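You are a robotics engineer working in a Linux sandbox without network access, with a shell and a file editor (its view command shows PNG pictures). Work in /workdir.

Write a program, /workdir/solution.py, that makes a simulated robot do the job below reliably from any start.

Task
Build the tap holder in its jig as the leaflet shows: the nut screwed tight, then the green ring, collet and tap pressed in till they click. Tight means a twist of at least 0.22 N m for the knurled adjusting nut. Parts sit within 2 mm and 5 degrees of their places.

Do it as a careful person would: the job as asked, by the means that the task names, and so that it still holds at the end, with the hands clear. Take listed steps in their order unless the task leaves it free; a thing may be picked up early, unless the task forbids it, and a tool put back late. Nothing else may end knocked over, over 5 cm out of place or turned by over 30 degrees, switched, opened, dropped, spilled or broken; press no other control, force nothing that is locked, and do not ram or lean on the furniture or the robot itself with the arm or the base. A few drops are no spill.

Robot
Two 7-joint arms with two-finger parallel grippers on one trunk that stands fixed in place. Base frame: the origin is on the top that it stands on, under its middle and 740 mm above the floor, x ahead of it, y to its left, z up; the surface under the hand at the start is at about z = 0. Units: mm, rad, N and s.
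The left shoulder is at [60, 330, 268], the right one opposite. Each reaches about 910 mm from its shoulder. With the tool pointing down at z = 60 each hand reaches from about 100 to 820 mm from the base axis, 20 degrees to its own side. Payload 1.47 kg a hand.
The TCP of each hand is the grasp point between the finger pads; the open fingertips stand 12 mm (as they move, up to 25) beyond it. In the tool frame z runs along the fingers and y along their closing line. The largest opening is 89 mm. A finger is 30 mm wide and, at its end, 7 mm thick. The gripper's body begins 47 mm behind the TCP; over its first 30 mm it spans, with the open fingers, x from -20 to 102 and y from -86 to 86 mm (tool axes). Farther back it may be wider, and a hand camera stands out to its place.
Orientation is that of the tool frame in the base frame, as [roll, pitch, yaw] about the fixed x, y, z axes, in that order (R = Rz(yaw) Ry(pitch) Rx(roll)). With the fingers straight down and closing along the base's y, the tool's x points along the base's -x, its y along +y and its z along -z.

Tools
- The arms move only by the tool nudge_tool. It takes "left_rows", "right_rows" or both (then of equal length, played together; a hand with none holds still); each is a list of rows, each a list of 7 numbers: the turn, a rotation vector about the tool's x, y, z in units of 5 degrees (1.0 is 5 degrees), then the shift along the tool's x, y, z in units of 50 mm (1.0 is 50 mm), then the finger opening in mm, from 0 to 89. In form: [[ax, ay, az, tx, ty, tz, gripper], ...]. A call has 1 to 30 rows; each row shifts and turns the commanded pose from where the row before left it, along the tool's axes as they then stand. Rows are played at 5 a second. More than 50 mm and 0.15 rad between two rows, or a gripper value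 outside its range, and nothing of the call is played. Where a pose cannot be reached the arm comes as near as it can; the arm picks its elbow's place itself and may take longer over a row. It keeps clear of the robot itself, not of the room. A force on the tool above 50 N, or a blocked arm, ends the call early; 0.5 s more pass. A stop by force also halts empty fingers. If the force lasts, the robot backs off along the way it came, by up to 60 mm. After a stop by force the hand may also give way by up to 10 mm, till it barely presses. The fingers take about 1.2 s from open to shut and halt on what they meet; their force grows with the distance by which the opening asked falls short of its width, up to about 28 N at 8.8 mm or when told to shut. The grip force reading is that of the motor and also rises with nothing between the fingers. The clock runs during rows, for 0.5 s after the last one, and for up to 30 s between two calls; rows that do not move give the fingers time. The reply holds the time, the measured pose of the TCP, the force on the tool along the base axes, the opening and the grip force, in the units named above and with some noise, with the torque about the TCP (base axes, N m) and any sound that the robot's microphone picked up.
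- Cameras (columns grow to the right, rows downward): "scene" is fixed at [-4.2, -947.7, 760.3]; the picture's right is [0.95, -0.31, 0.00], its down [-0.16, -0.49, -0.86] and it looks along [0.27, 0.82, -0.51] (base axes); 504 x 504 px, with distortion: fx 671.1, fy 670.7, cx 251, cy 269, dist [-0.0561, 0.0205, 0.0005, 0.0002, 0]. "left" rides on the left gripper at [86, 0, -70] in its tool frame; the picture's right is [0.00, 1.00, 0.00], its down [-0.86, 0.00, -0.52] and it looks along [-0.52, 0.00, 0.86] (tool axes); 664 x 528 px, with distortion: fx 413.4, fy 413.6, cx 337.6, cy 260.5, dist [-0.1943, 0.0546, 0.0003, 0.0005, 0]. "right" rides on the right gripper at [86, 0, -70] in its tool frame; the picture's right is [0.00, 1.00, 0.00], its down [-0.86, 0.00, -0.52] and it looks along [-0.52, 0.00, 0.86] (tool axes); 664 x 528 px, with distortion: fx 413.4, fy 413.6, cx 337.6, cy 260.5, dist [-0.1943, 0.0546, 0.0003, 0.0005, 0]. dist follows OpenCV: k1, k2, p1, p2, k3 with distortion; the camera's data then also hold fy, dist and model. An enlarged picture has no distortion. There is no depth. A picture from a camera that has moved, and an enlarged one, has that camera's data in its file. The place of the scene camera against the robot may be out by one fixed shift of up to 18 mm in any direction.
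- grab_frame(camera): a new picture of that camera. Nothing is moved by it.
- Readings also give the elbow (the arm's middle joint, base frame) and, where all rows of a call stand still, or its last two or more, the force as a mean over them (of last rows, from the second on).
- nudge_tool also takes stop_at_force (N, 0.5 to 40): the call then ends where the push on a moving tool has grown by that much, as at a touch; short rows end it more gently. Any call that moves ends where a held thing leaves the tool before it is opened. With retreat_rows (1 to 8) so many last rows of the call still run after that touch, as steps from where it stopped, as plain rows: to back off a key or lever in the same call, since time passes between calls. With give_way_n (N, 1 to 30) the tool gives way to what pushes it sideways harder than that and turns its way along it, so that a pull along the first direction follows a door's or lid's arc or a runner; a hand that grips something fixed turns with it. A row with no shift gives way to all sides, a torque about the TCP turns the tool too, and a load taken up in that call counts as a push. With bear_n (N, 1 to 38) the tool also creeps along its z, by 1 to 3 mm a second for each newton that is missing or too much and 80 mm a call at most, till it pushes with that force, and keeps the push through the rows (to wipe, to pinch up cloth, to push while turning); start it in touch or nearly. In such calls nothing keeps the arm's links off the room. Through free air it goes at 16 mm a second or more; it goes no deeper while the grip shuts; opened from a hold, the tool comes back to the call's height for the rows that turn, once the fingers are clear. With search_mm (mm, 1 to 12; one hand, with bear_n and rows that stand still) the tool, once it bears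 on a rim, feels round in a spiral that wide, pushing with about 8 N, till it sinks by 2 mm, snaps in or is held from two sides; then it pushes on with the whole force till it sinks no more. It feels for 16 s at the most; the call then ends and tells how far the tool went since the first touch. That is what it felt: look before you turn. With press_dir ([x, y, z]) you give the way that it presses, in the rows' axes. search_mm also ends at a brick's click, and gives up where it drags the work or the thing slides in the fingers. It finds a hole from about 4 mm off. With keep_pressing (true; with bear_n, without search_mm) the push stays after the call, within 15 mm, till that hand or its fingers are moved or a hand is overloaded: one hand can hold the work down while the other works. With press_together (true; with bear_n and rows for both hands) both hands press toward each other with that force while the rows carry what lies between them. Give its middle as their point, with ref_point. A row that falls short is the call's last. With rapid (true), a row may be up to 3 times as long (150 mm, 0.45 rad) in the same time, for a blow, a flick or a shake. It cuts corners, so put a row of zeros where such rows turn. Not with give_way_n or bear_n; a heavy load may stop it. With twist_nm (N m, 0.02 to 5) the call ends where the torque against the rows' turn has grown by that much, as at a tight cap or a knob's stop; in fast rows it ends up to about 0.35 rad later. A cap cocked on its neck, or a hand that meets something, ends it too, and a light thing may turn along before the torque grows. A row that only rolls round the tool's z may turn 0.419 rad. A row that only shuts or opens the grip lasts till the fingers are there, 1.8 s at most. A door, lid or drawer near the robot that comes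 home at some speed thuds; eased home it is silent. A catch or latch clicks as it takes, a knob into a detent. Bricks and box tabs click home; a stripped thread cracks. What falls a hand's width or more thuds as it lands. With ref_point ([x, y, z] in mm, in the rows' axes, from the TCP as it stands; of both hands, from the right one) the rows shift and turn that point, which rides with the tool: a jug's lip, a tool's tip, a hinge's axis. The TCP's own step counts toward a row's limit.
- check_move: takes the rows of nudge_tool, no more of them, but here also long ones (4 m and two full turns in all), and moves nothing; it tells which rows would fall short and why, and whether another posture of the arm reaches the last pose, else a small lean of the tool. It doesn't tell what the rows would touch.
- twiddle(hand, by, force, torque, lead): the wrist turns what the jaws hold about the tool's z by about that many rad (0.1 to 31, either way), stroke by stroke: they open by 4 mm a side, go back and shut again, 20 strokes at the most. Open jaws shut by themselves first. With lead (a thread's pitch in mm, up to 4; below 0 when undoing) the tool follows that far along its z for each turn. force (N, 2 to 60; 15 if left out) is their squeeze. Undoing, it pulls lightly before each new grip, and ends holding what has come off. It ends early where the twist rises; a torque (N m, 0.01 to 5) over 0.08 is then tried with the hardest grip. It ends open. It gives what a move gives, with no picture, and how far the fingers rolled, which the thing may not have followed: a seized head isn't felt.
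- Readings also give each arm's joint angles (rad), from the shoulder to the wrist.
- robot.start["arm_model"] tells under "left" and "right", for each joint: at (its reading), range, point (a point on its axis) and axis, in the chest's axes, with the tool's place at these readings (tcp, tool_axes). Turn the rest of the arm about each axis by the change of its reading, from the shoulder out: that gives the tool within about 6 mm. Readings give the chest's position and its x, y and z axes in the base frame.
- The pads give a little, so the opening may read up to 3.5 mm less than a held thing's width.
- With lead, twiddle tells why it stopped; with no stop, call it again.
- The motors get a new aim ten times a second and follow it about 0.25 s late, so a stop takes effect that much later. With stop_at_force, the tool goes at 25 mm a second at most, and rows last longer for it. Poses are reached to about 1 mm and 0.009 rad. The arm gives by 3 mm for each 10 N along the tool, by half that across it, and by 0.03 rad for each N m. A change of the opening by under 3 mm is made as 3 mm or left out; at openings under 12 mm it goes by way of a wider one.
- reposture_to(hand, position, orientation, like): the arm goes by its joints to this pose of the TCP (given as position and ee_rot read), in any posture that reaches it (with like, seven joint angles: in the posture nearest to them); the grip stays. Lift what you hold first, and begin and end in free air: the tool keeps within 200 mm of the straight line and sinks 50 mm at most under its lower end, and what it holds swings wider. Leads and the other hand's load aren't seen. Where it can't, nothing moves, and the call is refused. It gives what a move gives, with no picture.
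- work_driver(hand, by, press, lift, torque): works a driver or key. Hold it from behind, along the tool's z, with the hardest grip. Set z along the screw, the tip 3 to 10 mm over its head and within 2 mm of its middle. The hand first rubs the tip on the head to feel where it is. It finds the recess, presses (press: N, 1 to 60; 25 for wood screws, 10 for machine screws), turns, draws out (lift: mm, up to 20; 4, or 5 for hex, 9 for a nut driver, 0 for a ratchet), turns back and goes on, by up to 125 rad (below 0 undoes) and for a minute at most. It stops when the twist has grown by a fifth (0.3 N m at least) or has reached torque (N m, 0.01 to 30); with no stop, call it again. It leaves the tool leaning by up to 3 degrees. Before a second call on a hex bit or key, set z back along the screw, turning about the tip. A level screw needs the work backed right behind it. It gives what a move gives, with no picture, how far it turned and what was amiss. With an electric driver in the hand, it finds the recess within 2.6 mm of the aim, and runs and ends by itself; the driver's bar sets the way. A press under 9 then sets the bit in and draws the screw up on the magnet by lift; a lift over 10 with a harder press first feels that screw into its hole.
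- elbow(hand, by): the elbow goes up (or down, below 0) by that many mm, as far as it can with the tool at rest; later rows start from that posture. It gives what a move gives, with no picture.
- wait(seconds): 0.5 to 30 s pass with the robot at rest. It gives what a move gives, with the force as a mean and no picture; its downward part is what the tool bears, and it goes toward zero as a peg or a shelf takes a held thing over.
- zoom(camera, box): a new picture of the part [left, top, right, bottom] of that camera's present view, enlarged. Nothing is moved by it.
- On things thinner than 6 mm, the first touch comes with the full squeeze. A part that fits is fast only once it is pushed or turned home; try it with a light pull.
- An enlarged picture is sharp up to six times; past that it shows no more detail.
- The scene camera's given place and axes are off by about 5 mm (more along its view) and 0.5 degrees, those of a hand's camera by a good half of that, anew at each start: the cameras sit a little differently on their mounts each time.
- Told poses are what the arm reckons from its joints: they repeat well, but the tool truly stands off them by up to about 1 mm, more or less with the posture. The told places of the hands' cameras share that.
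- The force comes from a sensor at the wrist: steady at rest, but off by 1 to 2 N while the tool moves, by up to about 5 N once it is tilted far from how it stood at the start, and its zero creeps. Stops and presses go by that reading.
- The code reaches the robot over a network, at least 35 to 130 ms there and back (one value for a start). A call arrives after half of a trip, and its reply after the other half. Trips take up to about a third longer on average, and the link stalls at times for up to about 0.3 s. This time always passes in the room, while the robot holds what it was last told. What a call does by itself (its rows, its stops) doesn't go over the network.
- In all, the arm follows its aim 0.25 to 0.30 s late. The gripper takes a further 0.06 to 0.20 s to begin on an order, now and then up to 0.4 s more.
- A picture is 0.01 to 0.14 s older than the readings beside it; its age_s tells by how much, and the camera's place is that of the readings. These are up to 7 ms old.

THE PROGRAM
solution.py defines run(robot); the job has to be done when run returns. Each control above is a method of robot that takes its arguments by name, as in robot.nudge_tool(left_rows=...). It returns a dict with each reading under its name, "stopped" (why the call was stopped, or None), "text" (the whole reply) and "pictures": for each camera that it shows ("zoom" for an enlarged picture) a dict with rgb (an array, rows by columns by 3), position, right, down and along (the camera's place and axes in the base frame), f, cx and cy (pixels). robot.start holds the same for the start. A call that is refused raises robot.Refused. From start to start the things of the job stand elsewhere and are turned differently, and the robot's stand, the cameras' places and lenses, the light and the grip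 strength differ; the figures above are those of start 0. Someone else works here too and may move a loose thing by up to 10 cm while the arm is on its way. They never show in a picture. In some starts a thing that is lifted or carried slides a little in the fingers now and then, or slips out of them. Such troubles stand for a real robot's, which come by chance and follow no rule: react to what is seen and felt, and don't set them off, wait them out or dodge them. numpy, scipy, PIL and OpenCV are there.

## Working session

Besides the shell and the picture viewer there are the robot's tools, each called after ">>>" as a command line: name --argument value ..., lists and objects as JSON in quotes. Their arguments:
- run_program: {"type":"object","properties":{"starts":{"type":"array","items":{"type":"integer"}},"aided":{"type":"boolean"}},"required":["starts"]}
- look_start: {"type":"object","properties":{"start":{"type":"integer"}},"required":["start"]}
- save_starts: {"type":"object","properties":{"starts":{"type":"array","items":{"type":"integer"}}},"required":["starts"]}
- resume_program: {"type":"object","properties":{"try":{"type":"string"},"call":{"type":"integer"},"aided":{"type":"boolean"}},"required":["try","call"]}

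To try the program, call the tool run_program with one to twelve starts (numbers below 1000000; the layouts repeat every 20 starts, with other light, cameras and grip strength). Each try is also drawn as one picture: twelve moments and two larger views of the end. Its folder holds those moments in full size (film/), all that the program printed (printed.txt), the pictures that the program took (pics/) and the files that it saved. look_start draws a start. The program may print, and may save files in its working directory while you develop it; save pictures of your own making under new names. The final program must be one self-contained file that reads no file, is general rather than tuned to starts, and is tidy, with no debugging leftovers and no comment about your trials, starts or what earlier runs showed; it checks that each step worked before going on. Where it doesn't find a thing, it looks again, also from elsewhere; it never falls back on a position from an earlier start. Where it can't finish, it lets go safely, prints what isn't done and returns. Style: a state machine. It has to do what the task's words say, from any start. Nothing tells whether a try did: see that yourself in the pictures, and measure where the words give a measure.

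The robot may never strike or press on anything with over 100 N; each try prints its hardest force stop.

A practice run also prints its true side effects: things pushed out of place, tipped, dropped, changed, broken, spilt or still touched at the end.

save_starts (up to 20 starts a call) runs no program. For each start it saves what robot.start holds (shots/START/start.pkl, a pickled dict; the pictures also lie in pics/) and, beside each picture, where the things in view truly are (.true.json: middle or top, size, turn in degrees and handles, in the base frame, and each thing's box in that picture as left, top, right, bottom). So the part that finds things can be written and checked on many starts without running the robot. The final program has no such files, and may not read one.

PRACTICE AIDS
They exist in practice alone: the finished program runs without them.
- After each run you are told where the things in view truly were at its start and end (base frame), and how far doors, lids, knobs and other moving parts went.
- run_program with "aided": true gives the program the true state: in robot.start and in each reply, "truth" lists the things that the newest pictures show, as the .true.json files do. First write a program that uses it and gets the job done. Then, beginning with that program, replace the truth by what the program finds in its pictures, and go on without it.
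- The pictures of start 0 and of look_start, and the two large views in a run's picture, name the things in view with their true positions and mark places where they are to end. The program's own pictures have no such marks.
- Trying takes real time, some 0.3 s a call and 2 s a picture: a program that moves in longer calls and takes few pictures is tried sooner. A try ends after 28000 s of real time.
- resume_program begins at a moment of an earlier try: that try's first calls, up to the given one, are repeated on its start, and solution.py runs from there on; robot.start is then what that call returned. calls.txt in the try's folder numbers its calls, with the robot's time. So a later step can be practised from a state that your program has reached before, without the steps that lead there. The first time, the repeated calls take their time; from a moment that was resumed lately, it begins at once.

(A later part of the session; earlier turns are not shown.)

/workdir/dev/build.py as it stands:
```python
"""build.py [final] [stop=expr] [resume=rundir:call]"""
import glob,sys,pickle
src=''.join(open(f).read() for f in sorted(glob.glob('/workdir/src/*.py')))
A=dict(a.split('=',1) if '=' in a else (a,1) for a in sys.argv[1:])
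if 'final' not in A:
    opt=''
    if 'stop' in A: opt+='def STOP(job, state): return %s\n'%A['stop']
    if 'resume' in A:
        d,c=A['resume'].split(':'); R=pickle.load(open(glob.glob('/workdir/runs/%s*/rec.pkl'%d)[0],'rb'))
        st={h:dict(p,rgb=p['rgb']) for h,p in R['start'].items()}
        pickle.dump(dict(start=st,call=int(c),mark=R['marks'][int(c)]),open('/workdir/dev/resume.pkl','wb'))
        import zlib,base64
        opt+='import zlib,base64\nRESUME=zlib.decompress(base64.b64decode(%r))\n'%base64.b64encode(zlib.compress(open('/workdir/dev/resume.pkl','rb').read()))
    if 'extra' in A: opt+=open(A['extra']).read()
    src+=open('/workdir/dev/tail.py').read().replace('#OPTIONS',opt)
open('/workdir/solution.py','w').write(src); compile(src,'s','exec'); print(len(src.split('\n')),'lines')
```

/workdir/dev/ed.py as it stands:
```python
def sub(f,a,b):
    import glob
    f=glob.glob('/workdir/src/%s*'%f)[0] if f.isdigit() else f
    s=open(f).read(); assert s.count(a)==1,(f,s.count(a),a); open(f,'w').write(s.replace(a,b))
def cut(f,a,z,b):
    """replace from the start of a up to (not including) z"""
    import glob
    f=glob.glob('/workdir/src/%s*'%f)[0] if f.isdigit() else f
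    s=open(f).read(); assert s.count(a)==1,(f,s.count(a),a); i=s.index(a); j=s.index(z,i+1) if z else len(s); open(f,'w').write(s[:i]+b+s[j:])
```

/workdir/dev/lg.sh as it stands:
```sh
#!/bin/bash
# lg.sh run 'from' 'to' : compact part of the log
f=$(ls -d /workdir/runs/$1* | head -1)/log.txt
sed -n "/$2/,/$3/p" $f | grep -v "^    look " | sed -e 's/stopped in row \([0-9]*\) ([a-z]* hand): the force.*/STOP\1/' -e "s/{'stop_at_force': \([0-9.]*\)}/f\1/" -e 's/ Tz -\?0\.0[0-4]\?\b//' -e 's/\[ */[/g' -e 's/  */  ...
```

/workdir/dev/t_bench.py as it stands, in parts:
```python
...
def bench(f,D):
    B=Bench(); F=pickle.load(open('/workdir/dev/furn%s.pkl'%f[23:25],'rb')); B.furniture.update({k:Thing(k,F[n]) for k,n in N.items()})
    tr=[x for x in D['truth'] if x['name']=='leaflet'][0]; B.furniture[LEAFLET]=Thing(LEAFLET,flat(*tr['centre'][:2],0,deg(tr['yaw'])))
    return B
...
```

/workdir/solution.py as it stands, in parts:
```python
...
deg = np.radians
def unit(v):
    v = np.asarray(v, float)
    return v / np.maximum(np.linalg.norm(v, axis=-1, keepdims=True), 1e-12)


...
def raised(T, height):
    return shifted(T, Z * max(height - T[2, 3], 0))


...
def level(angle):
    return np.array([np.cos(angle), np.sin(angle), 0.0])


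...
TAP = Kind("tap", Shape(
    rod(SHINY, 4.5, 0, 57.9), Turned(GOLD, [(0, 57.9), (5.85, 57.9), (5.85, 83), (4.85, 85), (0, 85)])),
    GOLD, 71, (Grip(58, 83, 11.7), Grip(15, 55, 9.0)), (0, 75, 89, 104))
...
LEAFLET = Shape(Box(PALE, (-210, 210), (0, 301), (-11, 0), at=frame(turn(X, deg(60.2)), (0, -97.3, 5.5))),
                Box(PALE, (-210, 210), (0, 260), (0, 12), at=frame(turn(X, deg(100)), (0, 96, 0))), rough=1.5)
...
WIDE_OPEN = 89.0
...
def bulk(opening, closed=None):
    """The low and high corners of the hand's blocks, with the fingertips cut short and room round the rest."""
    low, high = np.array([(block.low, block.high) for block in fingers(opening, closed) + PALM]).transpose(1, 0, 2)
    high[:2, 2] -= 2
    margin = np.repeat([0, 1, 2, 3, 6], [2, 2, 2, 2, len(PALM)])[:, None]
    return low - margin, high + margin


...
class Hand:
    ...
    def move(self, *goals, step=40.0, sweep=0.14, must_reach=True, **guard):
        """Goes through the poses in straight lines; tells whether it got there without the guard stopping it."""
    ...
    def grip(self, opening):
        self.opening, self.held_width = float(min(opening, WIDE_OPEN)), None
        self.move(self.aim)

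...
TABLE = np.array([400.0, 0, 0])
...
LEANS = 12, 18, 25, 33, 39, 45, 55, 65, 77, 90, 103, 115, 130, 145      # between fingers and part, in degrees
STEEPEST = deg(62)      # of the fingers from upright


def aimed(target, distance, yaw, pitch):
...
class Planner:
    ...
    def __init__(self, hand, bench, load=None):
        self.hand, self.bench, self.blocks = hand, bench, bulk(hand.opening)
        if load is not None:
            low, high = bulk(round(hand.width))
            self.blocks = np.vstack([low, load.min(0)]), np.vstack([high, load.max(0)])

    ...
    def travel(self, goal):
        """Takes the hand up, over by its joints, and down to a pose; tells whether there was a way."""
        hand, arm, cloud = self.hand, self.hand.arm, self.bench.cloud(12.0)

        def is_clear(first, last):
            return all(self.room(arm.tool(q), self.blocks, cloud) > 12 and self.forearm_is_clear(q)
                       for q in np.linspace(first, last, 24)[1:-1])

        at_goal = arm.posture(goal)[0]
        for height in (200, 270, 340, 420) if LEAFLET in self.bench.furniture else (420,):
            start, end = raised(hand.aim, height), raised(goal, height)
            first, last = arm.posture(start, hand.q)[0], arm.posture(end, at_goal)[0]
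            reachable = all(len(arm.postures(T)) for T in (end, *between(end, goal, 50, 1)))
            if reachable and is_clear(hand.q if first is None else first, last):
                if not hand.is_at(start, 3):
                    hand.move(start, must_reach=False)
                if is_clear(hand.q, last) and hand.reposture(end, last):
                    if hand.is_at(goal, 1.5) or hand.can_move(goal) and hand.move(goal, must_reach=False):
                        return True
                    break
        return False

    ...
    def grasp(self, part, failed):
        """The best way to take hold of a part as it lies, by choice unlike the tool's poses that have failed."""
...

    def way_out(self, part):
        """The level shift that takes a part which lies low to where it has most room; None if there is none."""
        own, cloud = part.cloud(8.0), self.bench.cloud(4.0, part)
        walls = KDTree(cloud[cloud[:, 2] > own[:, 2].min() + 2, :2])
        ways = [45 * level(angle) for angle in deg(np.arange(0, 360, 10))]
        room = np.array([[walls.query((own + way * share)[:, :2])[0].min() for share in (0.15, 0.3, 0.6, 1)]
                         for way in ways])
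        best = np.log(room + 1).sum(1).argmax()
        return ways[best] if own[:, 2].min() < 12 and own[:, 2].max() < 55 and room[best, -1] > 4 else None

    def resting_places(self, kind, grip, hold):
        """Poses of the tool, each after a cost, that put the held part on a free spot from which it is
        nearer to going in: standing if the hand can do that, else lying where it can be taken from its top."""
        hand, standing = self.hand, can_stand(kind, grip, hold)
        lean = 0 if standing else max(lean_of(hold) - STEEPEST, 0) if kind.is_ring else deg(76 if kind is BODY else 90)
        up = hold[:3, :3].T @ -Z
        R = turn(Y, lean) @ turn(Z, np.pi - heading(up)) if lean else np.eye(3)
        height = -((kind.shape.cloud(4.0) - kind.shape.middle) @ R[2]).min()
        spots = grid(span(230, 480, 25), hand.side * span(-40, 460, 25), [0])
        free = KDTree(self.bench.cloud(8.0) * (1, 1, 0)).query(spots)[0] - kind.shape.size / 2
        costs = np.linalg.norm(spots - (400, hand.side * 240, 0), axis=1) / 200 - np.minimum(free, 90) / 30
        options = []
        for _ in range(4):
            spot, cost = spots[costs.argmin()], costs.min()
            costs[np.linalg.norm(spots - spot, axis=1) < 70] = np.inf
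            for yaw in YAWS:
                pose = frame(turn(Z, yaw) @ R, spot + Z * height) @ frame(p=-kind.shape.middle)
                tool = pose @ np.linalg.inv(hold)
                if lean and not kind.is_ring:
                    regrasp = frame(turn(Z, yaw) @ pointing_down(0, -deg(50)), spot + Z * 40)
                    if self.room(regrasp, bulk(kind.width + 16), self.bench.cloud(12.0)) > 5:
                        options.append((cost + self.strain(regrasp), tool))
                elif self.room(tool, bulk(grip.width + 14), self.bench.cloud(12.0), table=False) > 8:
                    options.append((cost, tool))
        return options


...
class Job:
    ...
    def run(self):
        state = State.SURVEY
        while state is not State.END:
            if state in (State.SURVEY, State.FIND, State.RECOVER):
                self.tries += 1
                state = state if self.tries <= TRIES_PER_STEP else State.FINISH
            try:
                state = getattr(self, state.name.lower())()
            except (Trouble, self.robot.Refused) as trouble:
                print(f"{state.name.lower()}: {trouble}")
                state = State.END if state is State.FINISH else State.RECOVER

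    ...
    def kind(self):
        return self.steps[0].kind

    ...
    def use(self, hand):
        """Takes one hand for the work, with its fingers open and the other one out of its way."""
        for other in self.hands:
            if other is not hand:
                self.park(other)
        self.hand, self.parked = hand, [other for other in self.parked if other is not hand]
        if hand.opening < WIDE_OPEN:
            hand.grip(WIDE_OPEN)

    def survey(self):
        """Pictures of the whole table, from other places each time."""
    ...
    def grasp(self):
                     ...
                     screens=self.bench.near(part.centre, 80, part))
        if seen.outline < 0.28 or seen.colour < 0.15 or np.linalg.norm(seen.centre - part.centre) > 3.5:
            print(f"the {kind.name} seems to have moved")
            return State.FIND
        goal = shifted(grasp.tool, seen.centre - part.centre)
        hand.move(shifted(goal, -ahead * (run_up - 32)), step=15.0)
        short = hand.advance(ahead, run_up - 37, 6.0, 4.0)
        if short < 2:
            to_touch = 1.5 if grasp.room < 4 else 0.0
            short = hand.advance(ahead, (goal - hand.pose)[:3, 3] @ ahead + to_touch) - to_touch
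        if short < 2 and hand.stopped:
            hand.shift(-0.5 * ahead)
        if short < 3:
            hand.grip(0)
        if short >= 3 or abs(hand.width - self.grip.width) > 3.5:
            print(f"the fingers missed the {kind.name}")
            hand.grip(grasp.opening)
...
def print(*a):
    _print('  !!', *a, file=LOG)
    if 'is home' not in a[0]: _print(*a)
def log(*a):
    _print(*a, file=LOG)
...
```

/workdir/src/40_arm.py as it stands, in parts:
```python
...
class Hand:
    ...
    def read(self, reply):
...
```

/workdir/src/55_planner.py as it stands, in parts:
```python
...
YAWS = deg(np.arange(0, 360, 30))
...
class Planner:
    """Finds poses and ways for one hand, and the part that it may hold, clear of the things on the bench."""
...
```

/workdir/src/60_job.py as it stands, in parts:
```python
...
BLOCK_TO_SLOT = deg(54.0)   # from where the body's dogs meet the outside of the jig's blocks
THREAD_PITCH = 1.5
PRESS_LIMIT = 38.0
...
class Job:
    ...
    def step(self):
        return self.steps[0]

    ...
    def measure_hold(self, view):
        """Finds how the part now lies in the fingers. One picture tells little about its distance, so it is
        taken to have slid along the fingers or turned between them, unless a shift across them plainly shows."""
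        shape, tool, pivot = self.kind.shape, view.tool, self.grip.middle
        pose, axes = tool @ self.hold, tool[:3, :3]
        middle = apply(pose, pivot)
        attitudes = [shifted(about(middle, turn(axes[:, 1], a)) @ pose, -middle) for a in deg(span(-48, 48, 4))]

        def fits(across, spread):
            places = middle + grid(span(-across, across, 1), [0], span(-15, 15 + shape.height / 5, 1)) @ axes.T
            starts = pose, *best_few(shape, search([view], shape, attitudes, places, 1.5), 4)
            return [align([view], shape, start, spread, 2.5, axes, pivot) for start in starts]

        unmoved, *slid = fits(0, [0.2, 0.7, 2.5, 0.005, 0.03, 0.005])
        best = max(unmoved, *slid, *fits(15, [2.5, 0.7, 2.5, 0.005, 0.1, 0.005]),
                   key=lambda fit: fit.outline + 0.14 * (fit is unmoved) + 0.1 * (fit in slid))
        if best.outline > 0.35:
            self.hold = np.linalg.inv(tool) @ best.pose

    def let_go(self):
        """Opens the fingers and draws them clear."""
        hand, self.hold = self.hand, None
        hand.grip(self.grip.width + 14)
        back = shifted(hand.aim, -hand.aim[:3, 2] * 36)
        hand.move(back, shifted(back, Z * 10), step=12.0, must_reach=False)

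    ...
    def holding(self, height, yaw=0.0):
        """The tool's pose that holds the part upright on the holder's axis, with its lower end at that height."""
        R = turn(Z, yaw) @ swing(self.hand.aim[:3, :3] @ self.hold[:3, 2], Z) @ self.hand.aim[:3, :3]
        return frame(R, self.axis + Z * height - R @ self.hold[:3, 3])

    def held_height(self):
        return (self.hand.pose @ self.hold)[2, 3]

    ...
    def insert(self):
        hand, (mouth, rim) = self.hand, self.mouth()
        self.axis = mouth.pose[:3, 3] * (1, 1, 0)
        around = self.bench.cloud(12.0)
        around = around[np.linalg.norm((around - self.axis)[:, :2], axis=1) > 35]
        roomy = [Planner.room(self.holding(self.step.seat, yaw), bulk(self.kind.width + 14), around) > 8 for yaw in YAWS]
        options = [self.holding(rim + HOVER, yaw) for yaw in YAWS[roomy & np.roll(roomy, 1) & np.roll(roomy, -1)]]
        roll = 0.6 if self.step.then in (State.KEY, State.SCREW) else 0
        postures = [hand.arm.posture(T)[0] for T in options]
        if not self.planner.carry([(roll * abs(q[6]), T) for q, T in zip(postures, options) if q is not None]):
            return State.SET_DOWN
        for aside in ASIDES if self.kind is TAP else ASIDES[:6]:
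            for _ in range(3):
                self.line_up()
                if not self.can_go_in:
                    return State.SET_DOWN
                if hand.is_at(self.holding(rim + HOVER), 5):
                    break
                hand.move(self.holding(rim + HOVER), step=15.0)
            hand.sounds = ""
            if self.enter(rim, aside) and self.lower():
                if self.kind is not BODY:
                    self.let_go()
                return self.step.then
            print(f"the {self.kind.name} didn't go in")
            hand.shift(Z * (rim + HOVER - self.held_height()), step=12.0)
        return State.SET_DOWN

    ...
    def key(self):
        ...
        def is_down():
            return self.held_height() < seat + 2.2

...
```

>>> resume_program --try "037_start167" --call 134

```text
start 167: the program ran to its end; ended at 266 s after 23 calls; force stops 0; side effects: none; picture: runs/039_start167/film.png
truly, at the start (base frame, mm): holder body middle [486.0, 84.0, 22.0], turned -64.0 degrees; friction disc middle [248.0, 229.0, 22.0], turned -84.0 degrees; drive ring middle [180.0, 146.0, 25.0], turned -84.0 degrees; friction disc middle [172.0, 221.0, 22.0], turned -84.0 degrees; pressure plate middle [256.0, -233.0, 23.0], turned -100.0 degrees; wave spring middle [256.0, 154.0, 23.0], turned -84.0 degrees; wave spring middle [243.0, -308.0, 23.0], turned -100.0 degrees; slip washer middle [264.0, 78.0, 22.0], turned -84.0 degrees; knurled adjusting nut middle [270.0, -159.0, 26.0], turned -100.0 degrees; size ring middle [297.0, -58.0, 11.0], turned 45.0 degrees; tap collet middle [453.0, -193.0, 11.0], turned 106.0 degrees; machine tap middle [317.0, -322.0, 53.0], turned -100.0 degrees; leaflet middle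 [633.0, 79.0, 133.0], turned -86.0 degrees; fittings board middle [294.0, -240.0, 16.0], turned -100.0 degrees; ring board middle [218.0, 150.0, 13.0], turned -84.0 degrees; tap box middle [670.0, -420.0, 11.0], turned -86.0 degrees
truly, at the end (base frame, mm): holder body middle [407.0, 361.0, 48.0], turned 68.0 degrees; friction disc middle [248.0, 229.0, 22.0], turned -84.0 degrees; drive ring middle [180.0, 146.0, 25.0], turned -84.0 degrees; friction disc middle [172.0, 221.0, 22.0], turned -84.0 degrees; pressure plate middle [256.0, -233.0, 23.0], turned -100.0 degrees; wave spring middle [256.0, 154.0, 23.0], turned -84.0 degrees; wave spring middle [243.0, -308.0, 23.0], turned -100.0 degrees; slip washer middle [264.0, 78.0, 22.0], turned -84.0 degrees; knurled adjusting nut middle [270.0, -159.0, 26.0], turned -100.0 degrees; size ring middle [297.0, -58.0, 11.0], turned 45.0 degrees; tap collet middle [453.0, -193.0, 11.0], turned 106.0 degrees; machine tap middle [317.0, -322.0, 53.0], turned -100.0 degrees; ring board middle [218.0, 150.0, 13.0], turned -84.0 degrees; leaflet middle [633.0, 79.0, 133.0], turned -86.0 degrees; screw carton middle [680.0, 560.0, 30.0], turned -82.0 degrees
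the body's dogs didn't find the slots
```

```bash
cd /workdir && N=30 W=135 dev/lg.sh 039_start167 '== KEY' 'CHECK' | grep -v OFF; N=30 W=150 dev/lg.sh 037_start167 'INSERT holder' '== KEY' | grep -v OFF
```

```text
== KEY holder body call 134 clock 0 tries 1 real 128 cpu 1
 #135 l n2 [345.9 2.3 116.5] r[0. 11.4 159.9] w22.7 F [0. -0.5 -3.6] 
 #136 l n10 [346.3 -2. 117.1] r[-0.1 11.4 -140.2] w22.7 F [-0.1 -0.5 -3.2] 
 #137 l n10 [347.7 -1.4 114.9] r[-0. 11.6 -140.3] w22.7 F [1.2 0.2 -2.6] f16.0 STOP8
 #138 l n8 [347.2 -1.8 115. ] r[-0. 11.5 -140.3] w22.7 F [1.1 -0.3 -2.1] f16.0 STOP7
 #139 l n1 [345.9 -2. 116.9] r[0.1 11.5 -140.3] w22.7 F [1.1 -0.8 -3.6] 
 #140 l n10 [349.6 -3.2 116.3] r[0. 11.8 -80.1] w22.7 F [0.9 -1.4 -3.4] 
 #141 l n10 [349.6 -3.5 115.1] r[-0.1 11.9 -80.2] w22.7 F [0.4 -0.2 -2.5] f16.0 STOP7
 #142 l n9 [349.6 -3.4 115.1] r[-0.1 12. -80.2] w22.7 F [0.2 0. -2.7] f16.0 STOP7
 #143 l n1 [349.7 -2.8 116.9] r[0. 11.5 -80.1] w22.7 F [0.7 0. -3.4] 
 #144 l n14 [345.7 1.1 116.8] r[0.2 11.8 -169.9] w22.7 F [0.1 -0.8 -3.2] 
 #145 l n10 [345.7 0.5 114.7] r[0.3 11.9 -169.8] w22.7 F [0.4 -0.6 -1.8] f16.0 STOP9
 #146 l n8 [345.6 0.1 114.7] r[0.3 12. -169.9] w22.7 F [0.3 -0.1 -1.3] f16.0 STOP7
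 !! the body's dogs didn't find the slots
 #147 l n6 [345.1 0.8 182.6] r[0.1 12. -169.9] w22.7 F [0.2 -0.6 -3.3] 
== SET_DOWN holder body call 147 clock 252 tries 1 real 154 cpu 1
 hold [-15.29 0.67 88.74] [0.21 0. -0.98] was [-14.22 0.6 88.95] [0.2 0. -0.98] [0.62 0.31 0.26 0.17 0.2 0.72 0.42 0.21 0.35 0.15]
 #150 l n17 [401.4 358.7 113.6] r[0.4 12.3 -150.2] w22.7 F [0. -0.6 -3.6] 
 carry True t0.2
 hold [-15.67 0.23 88.28] [0.22 0.01 -0.98] was [-15.29 0.67 88.74] [0.21 0. -0.98] [0.64 0.34 0.31 0.17 0.21 0.64 0.49 0.29 0.2 0.37]
 #152 l n1 [401.3 358.5 113.9] r[0. 12.9 -150.3] w22.7 F [0.2 -0.6 -3.3] 
 #153 l n5 [400.9 358.7 94.3] r[0. 12.8 -150.3] w22.7 F [0.2 -0.6 -3.3] f5.0 
 #154 l n9 [401.2 358.2 93. ] r[0. 12.8 -150.3] w22.7 F [0.4 -0.7 -3.1] f3.0 STOP4
 #155 l n8 [401.5 358.3 93. ] r[0. 12.8 -150.3] w22.7 F [0.3 -0.7 -3.3] f3.0 STOP3
 #156 l n1 [401.5 358.3 92.9] r[0. 12.8 -150.3] w37.6 F [0.3 -0.6 -0.4] 
 #157 l n5 [394.6 354.4 138.7] r[0. 12.9 -150.3] w37.6 F [0. -0.2 -0.3] 
== FIND holder body call 157 clock 266 tries 2 real 169 cpu 2
mounts [(array([-3.19, 0.8 , 4.15]), array([0.18, 0.01, -0.24])), (array([0.09, -1.5 , 0.92]), array([-0.43, -0.08, 0.04]))]
== INSERT holder body call 119 clock 201 tries 3 real 266 cpu 47
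 #120 l n3 [426.9 390. 199.3] r[0. 61. 60.7] w22.7 F [0. -0.7 -3.6] 
 #121 l repos n0 [352.2 -4.7 199.9] r[0.1 -11.8 120.5] w22.7 F [-0.1 -0.3 -3.4] 
 #123 l n1 [351.6 -4.1 185. ] r[-0.1 -12.1 121. ] w22.7 F [0.2 -0.5 -3.1] 
 carry True t0.1
 hold [13.42 0. 91.23] [-0.21 0. -0.98] was [13.42 0. 91.23] [-0.21 0. -0.98] [0.21 0.33 0.21 0.31 0.18 0.21 0.42 0.41 0.21 0.22]
 mouth size120 [349.5 0.8 23.4] ax[0. -0. 1.] (0.67 0.80) [0.67 0.66 0.67 0.65 0.67]
 #125 l n4 [355.1 -4.6 136.1] r[-0.1 -11.8 137. ] w22.7 F [0.4 -1. 3.5] 
 #126 l n11 [354.8 -5.3 135.7] r[0.1 -11.8 131.6] w22.7 F [0.2 -0.4 -2.3] f7.0 STOP3
 !! the holder body didn't go in
 #127 l n5 [354.3 -4.8 185. ] r[0.1 -11.8 131.5] w22.7 F [0. -0.5 -3.6] 
 hold [-14.17 0.6 88.87] [0.2 -0. -0.98] was [13.42 0. 91.23] [-0.21 0. -0.98] [0.24 0.57 0.2 0.22 0.16 0.23 0.48 0.22 0.31 0.16]
 mouth size120 [349.4 0.5 23. ] ax[0. -0. 1.] (0.65 0.76) [0.65 0.64 0.65 0.63 0.65]
 #129 l n3 [347.4 4.3 182.6] r[0. 11.3 131.9] w22.7 F [0. -0.6 -3.6] 
 hold [-14.22 0.6 88.95] [0.2 0. -0.98] was [-14.17 0.6 88.87] [0.2 -0. -0.98] [0.59 0.59 0.21 0.25 0.11 0.6 0.49 0.3 0.39 0.18]
 mouth size120 [349.5 0.4 23.8] ax[-0. -0. 1.] (0.55 0.83) [0.55 0.55 0.54 0.55 0.52]
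 #131 l n4 [348.3 4.6 131.6] r[0.2 11.4 115.6] w22.7 F [0.2 -0.6 -3.5] 
 #132 l n11 [346.4 1.7 120.3] r[0.1 11.5 160. ] w22.7 F [0. -0.1 -3.3] f7.0 
 #133 l n12 [346.9 1.5 107.5] r[0.1 11.6 159.9] w22.7 F [0.9 -1.2 -2.9] f4.0 STOP12
 #134 l n4 [346.1 1.6 108.2] r[0.1 11.6 159.9] w22.7 F [1. -1.4 -2.6] f4.0 STOP3
== KEY holder body call 134 clock 226 tries 3 real 297 cpu 51
== INSERT holder body call 179 clock 284 tries 4 real 352 cpu 55
 #181 l n15 [349. 1. 185.9] r[0. 0.2 120.1] w22.7 F [0.1 -0.6 -3.1] 
 carry True t0.1
 hold [0.08 0.11 92.48] [-0. 0.01 -1. ] was [-0.22 0. 92.42] [0. 0. -1.] [0.71 0.71 0.21 0.22 0.19 0.71 0.71 0.27 0.19 0.38]
 mouth size120 [349.4 0.8 23. ] ax[-0. -0. 1.] (0.58 0.81) [0.58 0.58 0.58 0.58 0.58]
 #183 l n4 [349.8 1.5 133. ] r[0.3 -0.3 136.1] w22.7 F [0.2 -0.7 -3. ] 
 #184 l n11 [350.1 1.7 122.1] r[0.4 -0.2 92. ] w22.7 F [-0.4 -0.7 -3.1] f7.0 
 #185 l n12 [350. 1.1 114.5] r[0.3 -0.1 92.1] w22.7 F [0.9 -1.5 -2.5] f4.0 STOP9
```

```bash
cd /workdir && cat > /tmp/e.py <<'EOF'
exec(open('/workdir/dev/ed.py').read())
sub('60',"return self.held_height() < seat + 2.2","return self.held_height() < seat + 0.58 * DOG_HEIGHT")
sub('60',"THREAD_PITCH = 1.5","DOG_HEIGHT = 8.0\nTHREAD_PITCH = 1.5")
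cut('60',"        best = max(unmoved, *slid,","    def let_go",'''        seen = [fit for fit in (unmoved, *slid, *fits(15, [2.5, 0.7, 2.5, 0.005, 0.1, 0.005])) if fit.outline > 0.35]
        if seen:
            best = max(seen, key=lambda fit: fit.outline + 0.14 * (fit is unmoved) + 0.1 * (fit in slid))
            self.hold = np.linalg.inv(tool) @ best.pose

''')
EOF
python3 /tmp/e.py; for s in "167 fingers.missed" "168 fingers.missed" "168 set_down:.the.part" "171 didn.t.go.in"; do set -- $s; echo "--- $s"; grep -B14 -m1 "$2" runs/037_start$1/log.txt | grep -v "look\|OFF" | sed -e 's/stopped in row \([0-9]*\) ([a-z]* hand): the force.*/STOP\1/' -e "s/{'stop_at_force': \([0-9.]*\)}/f\1/" -e 's/\[ */[/g' -e 's/  */ /g' -e 's/ nudge//' -e 's/ Tz.*q7 -\?[0-9.]*//' | cut -c1-150; done
```

```text
--- 167 fingers.missed
 fit collet [452.5 -192.4 11.1] ax[0.28 -0.96 -0.01] (0.56 0.36) moved [0.02 -0. 0.1 ]
 make_out collet [452.5 -192.4 11.1] ax[0.28 -0.96 -0.01] (0.56 0.36) t1.0
== GRASP collet call 673 clock 1142 tries 1 real 1285 cpu 173
 grasp [457.3 -208.6 31.5] r[0. -35.4 106.4] lean 55 hold [-13.8 0. 34.7] open 38 w 22 cost 10.9 t0.2
 #674 1145s r n1 [461.7 -232.4 146.7] r[-0.1 0.1 90.1] w38.1 F [-0.6 1.1 0.5] 
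 #675 1146s r n2 [460.9 -232.6 199.4] r[-0.2 0.1 90.1] w38.1 F [-0.5 0.8 -0.3] 
 #676 1149s r repos n0 [466.3 -239.6 200. ] r[-0.2 -35.4 106.4] w38.1 F [-0.6 1.1 -0.2] 
 #678 1150s r n4 [466.6 -239.5 77.3] r[0. -35.5 106.3] w38.1 F [-0.7 1.2 0.2] 
 fit collet [453.4 -194.4 12.2] ax[0.28 -0.96 0.02] (0.71 0.49) moved [0.88 -1.96 1.13]
 #681 1151s r n2 [462.1 -223.8 51.9] r[0. -35.4 106.3] w38.1 F [-0.5 1. 0.3] 
 #682 1153s r n5 [458.9 -213.8 37.2] r[-0.1 -35.3 106.3] w38.1 F [-0.8 1.1 0.3] f6.0 
 #683 1155s r n5 [458. -209.5 30.7] r[-0.1 -35.3 106.3] w38.1 F [-0.6 0.6 -0.2] f4.0 
 #684 1156s r n1 [458.1 -209.5 30.7] r[-0.1 -35.3 106.3] w0.0 F [-0.8 0.8 0.1] 
 !! the fingers missed the collet
--- 168 fingers.missed
 fit green ring [446.5 -294.6 4.5] ax[0. -0. 1.] (0.81 0.99) moved [-0. 0. 0.]
 make_out green ring [446.5 -294.6 4.5] ax[0. -0. 1.] (0.81 0.99) t0.8
== GRASP green ring call 536 clock 878 tries 1 real 1006 cpu 104
 grasp [446.5 -294.6 25.8] r[0. 0. 130.] lean 0 hold [0. 0. 25.8] open 51 w 35 cost 2.2 t0.3
 #537 881s r n1 [466. -327.5 139.4] r[0.1 -0.1 120. ] w50.8 F [0.2 0.2 0.2] 
 #538 882s r n2 [465.5 -327.5 200.2] r[0. -0.1 120. ] w50.8 F [-0.2 0.4 0.2] 
 #539 884s r repos n0 [446.3 -294.2 200.4] r[0.1 0. 130.2] w50.8 F [0.1 0.3 0.2] 
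 #541 885s r n4 [446.7 -294.3 74.5] r[0.2 -0.1 130.1] w50.8 F [0.4 0.3 0.1] 
 fit green ring [446.2 -294.2 3.8] ax[0. -0. 1.] (0.83 0.98) moved [-0.3 0.49 -0.65]
 #544 886s r n3 [446.5 -294.1 42.2] r[0.1 0. 130.2] w50.8 F [0.1 0.2 0.1] 
 #545 888s r n3 [446.1 -293.6 30.5] r[0.1 0. 130.2] w50.8 F [0.1 0.2 0.2] f6.0 
 #546 889s r n5 [446.4 -294.1 23.5] r[0.1 0. 130.2] w50.8 F [0.2 0.2 0.2] f4.0 
 #547 891s r n1 [446. -294.2 24.4] r[-0. 0. 130.1] w0.0 F [-0.6 0.1 3.7] 
 !! the fingers missed the green ring
--- 168 set_down:.the.part
 #654 1022s l n2 [216.9 -19.7 200.3] r[-0.1 -0.1 90. ] w38.4 F [0.6 0.5 -0.5] 
 #655 1024s l repos n0 [203.8 17.9 200.1] r[-0. -0.8 166.2] w38.4 F [0.5 0.2 0.4] 
 #657 1026s l n3 [204.2 19. 87.4] r[-0.1 -0.9 166.1] w38.4 F [0.8 -0.1 0.1] 
 fit collet [211.3 16.6 11.9] ax[-0.97 0.24 0.02] (0.54 0.39) moved [0.27 -0.17 1.01]
 #660 1027s l n3 [203.6 18.7 56.5] r[-0. -0.9 166.1] w38.4 F [0.9 -0.1 -0.1] 
 #661 1029s l n5 [203.8 18.4 36.8] r[-0. -0.9 166.1] w38.4 F [0.6 0. -0.2] f6.0 
 #662 1030s l n4 [203.5 18.8 31.2] r[-0. -0.8 166.1] w38.4 F [0.7 0.4 -0.1] f4.0 
 #663 1032s l n1 [203.5 18.9 31.1] r[-0. -0.8 166.1] w22.3 F [0.4 0.3 0.2] 
 #664 1033s l n4 [203.8 18.6 87. ] r[-0. -0.8 166.1] w22.3 F [1. 0. 0.] 
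== SET_DOWN collet call 664 clock 1033 tries 1 real 1151 cpu 114
 hold [22.78 0.28 18.89] [-1. -0. 0.01] was [22.88 0. 19.01] [-1. 0. -0.] [0.74 0.74 0.4 0.29 0.27 0.74 0.74 0.4 0.4 0.42]
 #667 1036s l n16 [312. 198.3 86.2] r[-0. -0.8 -138. ] w0.0 F [0.9 0.5 0.1] stopped in row 9 (left hand): the held thing left the tool; 
 !! set_down: the part left the fingers
--- 171 didn.t.go.in
 fit green ring [460.7 -111.8 4.4] ax[-0. 0. 1.] (0.77 0.99) moved [0.19 -0.46 -0.44]
 #508 853s r n3 [460.9 -112.5 42.1] r[-0.2 0.1 -109.8] w50.8 F [0. -0.1 -0.5] 
 #509 854s r n3 [460.8 -111.5 30.7] r[-0.1 0.1 -109.8] w50.8 F [0.1 -0.2 -0.9] f6.0 
 #510 856s r n5 [460.7 -111.4 23.6] r[-0.1 0.1 -109.8] w50.8 F [0.3 0.1 -0.4] f4.0 
 #511 857s r n1 [461.5 -111.4 24.7] r[-0. 0.2 -109.8] w34.8 F [1.8 0.1 1.8] 
 #512 858s r n4 [460.7 -111.5 78.8] r[0. 0.2 -109.9] w34.8 F [0. 0. -1.1] 
== INSERT green ring call 512 clock 858 tries 1 real 994 cpu 90
 #514 861s r n9 [350.4 1.2 191.7] r[0.2 0. -140.1] w34.8 F [0.3 0.1 -0.9] 
 carry True t0.1
 hold [-0.94 0.19 25.7 ] [0.01 0. -1. ] was [-0.62 0. 25.14] [0. 0. -1.] [0.74 0.74 0.34 0.26 0.24 0.74 0.75 0.27 0.29]
 mouth size26 [350.3 0.2 63. ] ax[-0. -0. 1.] (0.69 0.94) [0.69 0.45 0.69 0.4 0.38]
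 #516 863s r n4 [351.3 1. 139.4] r[0. 0.4 -156.1] w34.8 F [0.3 -0.2 -0.6] 
 #517 866s r n11 [350.4 1.4 132.8] r[0.2 0.6 -122.9] w34.8 F [0.1 0. -1.2] f7.0 STOP10
 !! the green ring didn't go in
```

```bash
cd /workdir && grep -l Traceback runs/02[5-9]_*/log.txt runs/03*/log.txt; cat > /tmp/e.py <<'EOF'
exec(open('/workdir/dev/ed.py').read())
sub('60',"to_touch = 1.5 if grasp.room < 4 else 0.0","to_touch = 1.0 if grasp.room < 3.6 and (kind is TAP or kind.shape.height < 6) else 0.0")
sub('60','''        if hand.opening < WIDE_OPEN:
            hand.grip(WIDE_OPEN)
''','''        if hand.opening < WIDE_OPEN:
            hand.move(raised(hand.aim, TRAVEL_HEIGHTS[0]), must_reach=False)
            hand.grip(WIDE_OPEN)
''')
sub('55',"for height in (200, 270, 340, 420) if LEAFLET in self.bench.furniture else (420,):","for height in TRAVEL_HEIGHTS if LEAFLET in self.bench.furniture else TRAVEL_HEIGHTS[-1:]:")
sub('55',"STEEPEST = deg(62)      # of the fingers from upright\n","STEEPEST = deg(62)      # of the fingers from upright\nTRAVEL_HEIGHTS = 200, 270, 340, 420\n")
cut('55',"    def way_out(","    def resting_places(",'''    def way_out(self, part):
        """A level shift that takes a low part to where it has room and is easy to reach; None if there is none."""
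        own, cloud = part.cloud(8.0), self.bench.cloud(4.0, part)
        walls = KDTree(cloud[cloud[:, 2] > own[:, 2].min() + 2, :2])
        ways = np.array([45 * level(angle) for angle in deg(np.arange(0, 360, 10))])
        room = np.array([[walls.query((own + way * share)[:, :2])[0].min() for share in (0.15, 0.3, 0.6, 1)]
                         for way in ways])
        best = (np.log(room.clip(0, 25) + 1).sum(1) + 0.5 * unit(ways) @ unit(self.handy_spot - part.centre)).argmax()
        return ways[best] if own[:, 2].min() < 12 and own[:, 2].max() < 55 and room[best, -1] > 4 else None

''')
sub('55',"costs = np.linalg.norm(spots - (400, hand.side * 240, 0), axis=1) / 200","costs = np.linalg.norm(spots - self.handy_spot, axis=1) / 200")
sub('55',"        self.hand, self.bench, self.blocks = hand, bench, bulk(hand.opening)\n","        self.hand, self.bench, self.blocks = hand, bench, bulk(hand.opening)\n        self.handy_spot = TABLE + Y * hand.side * 240\n")
sub('60',"except (Trouble, self.robot.Refused) as trouble:","except (Trouble, ValueError, self.robot.Refused) as trouble:")
EOF
python3 /tmp/e.py; python3 dev/build.py final; awk 'length>120{print FILENAME":"FNR": "length}' src/*.py; python3 -m pyflakes solution.py 2>&1 | head; python3 - <<'EOF'
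import re,ast
s=open('/workdir/solution.py').read(); t=ast.parse(s)
names=set()
for n in ast.walk(t):
    if isinstance(n,(ast.FunctionDef,ast.ClassDef)): names.add(n.name)
    if isinstance(n,ast.Name) and isinstance(n.ctx,ast.Store): names.add(n.id)
    if isinstance(n,ast.Attribute) and isinstance(n.ctx,ast.Store): names.add(n.attr)
    if isinstance(n,ast.arg): names.add(n.arg)
print([n for n in sorted(names) if len(re.findall(r'\b%s\b'%n,s))<2])
EOF
```

```text
1845 lines
src/60_job.py:362: 121
python3.13: No module named pyflakes
['calibrate', 'check', 'drag', 'finish', 'insert', 'press', 'recover', 'screw', 'set_down', 'survey']
```

```bash
cd /workdir && cat > /tmp/e.py <<'EOF'
exec(open('/workdir/dev/ed.py').read())
sub('60','''        roomy = [Planner.room(self.holding(self.step.seat, yaw), bulk(self.kind.width + 14), around) > 8 for yaw in YAWS]
''','''        opened = bulk(self.kind.width + 14)
        roomy = [Planner.room(self.holding(self.step.seat, yaw), opened, around) > 8 for yaw in YAWS]
''')
EOF
python3 /tmp/e.py; cp -r src src_bak5; python3 dev/build.py
```

```text
1974 lines
```

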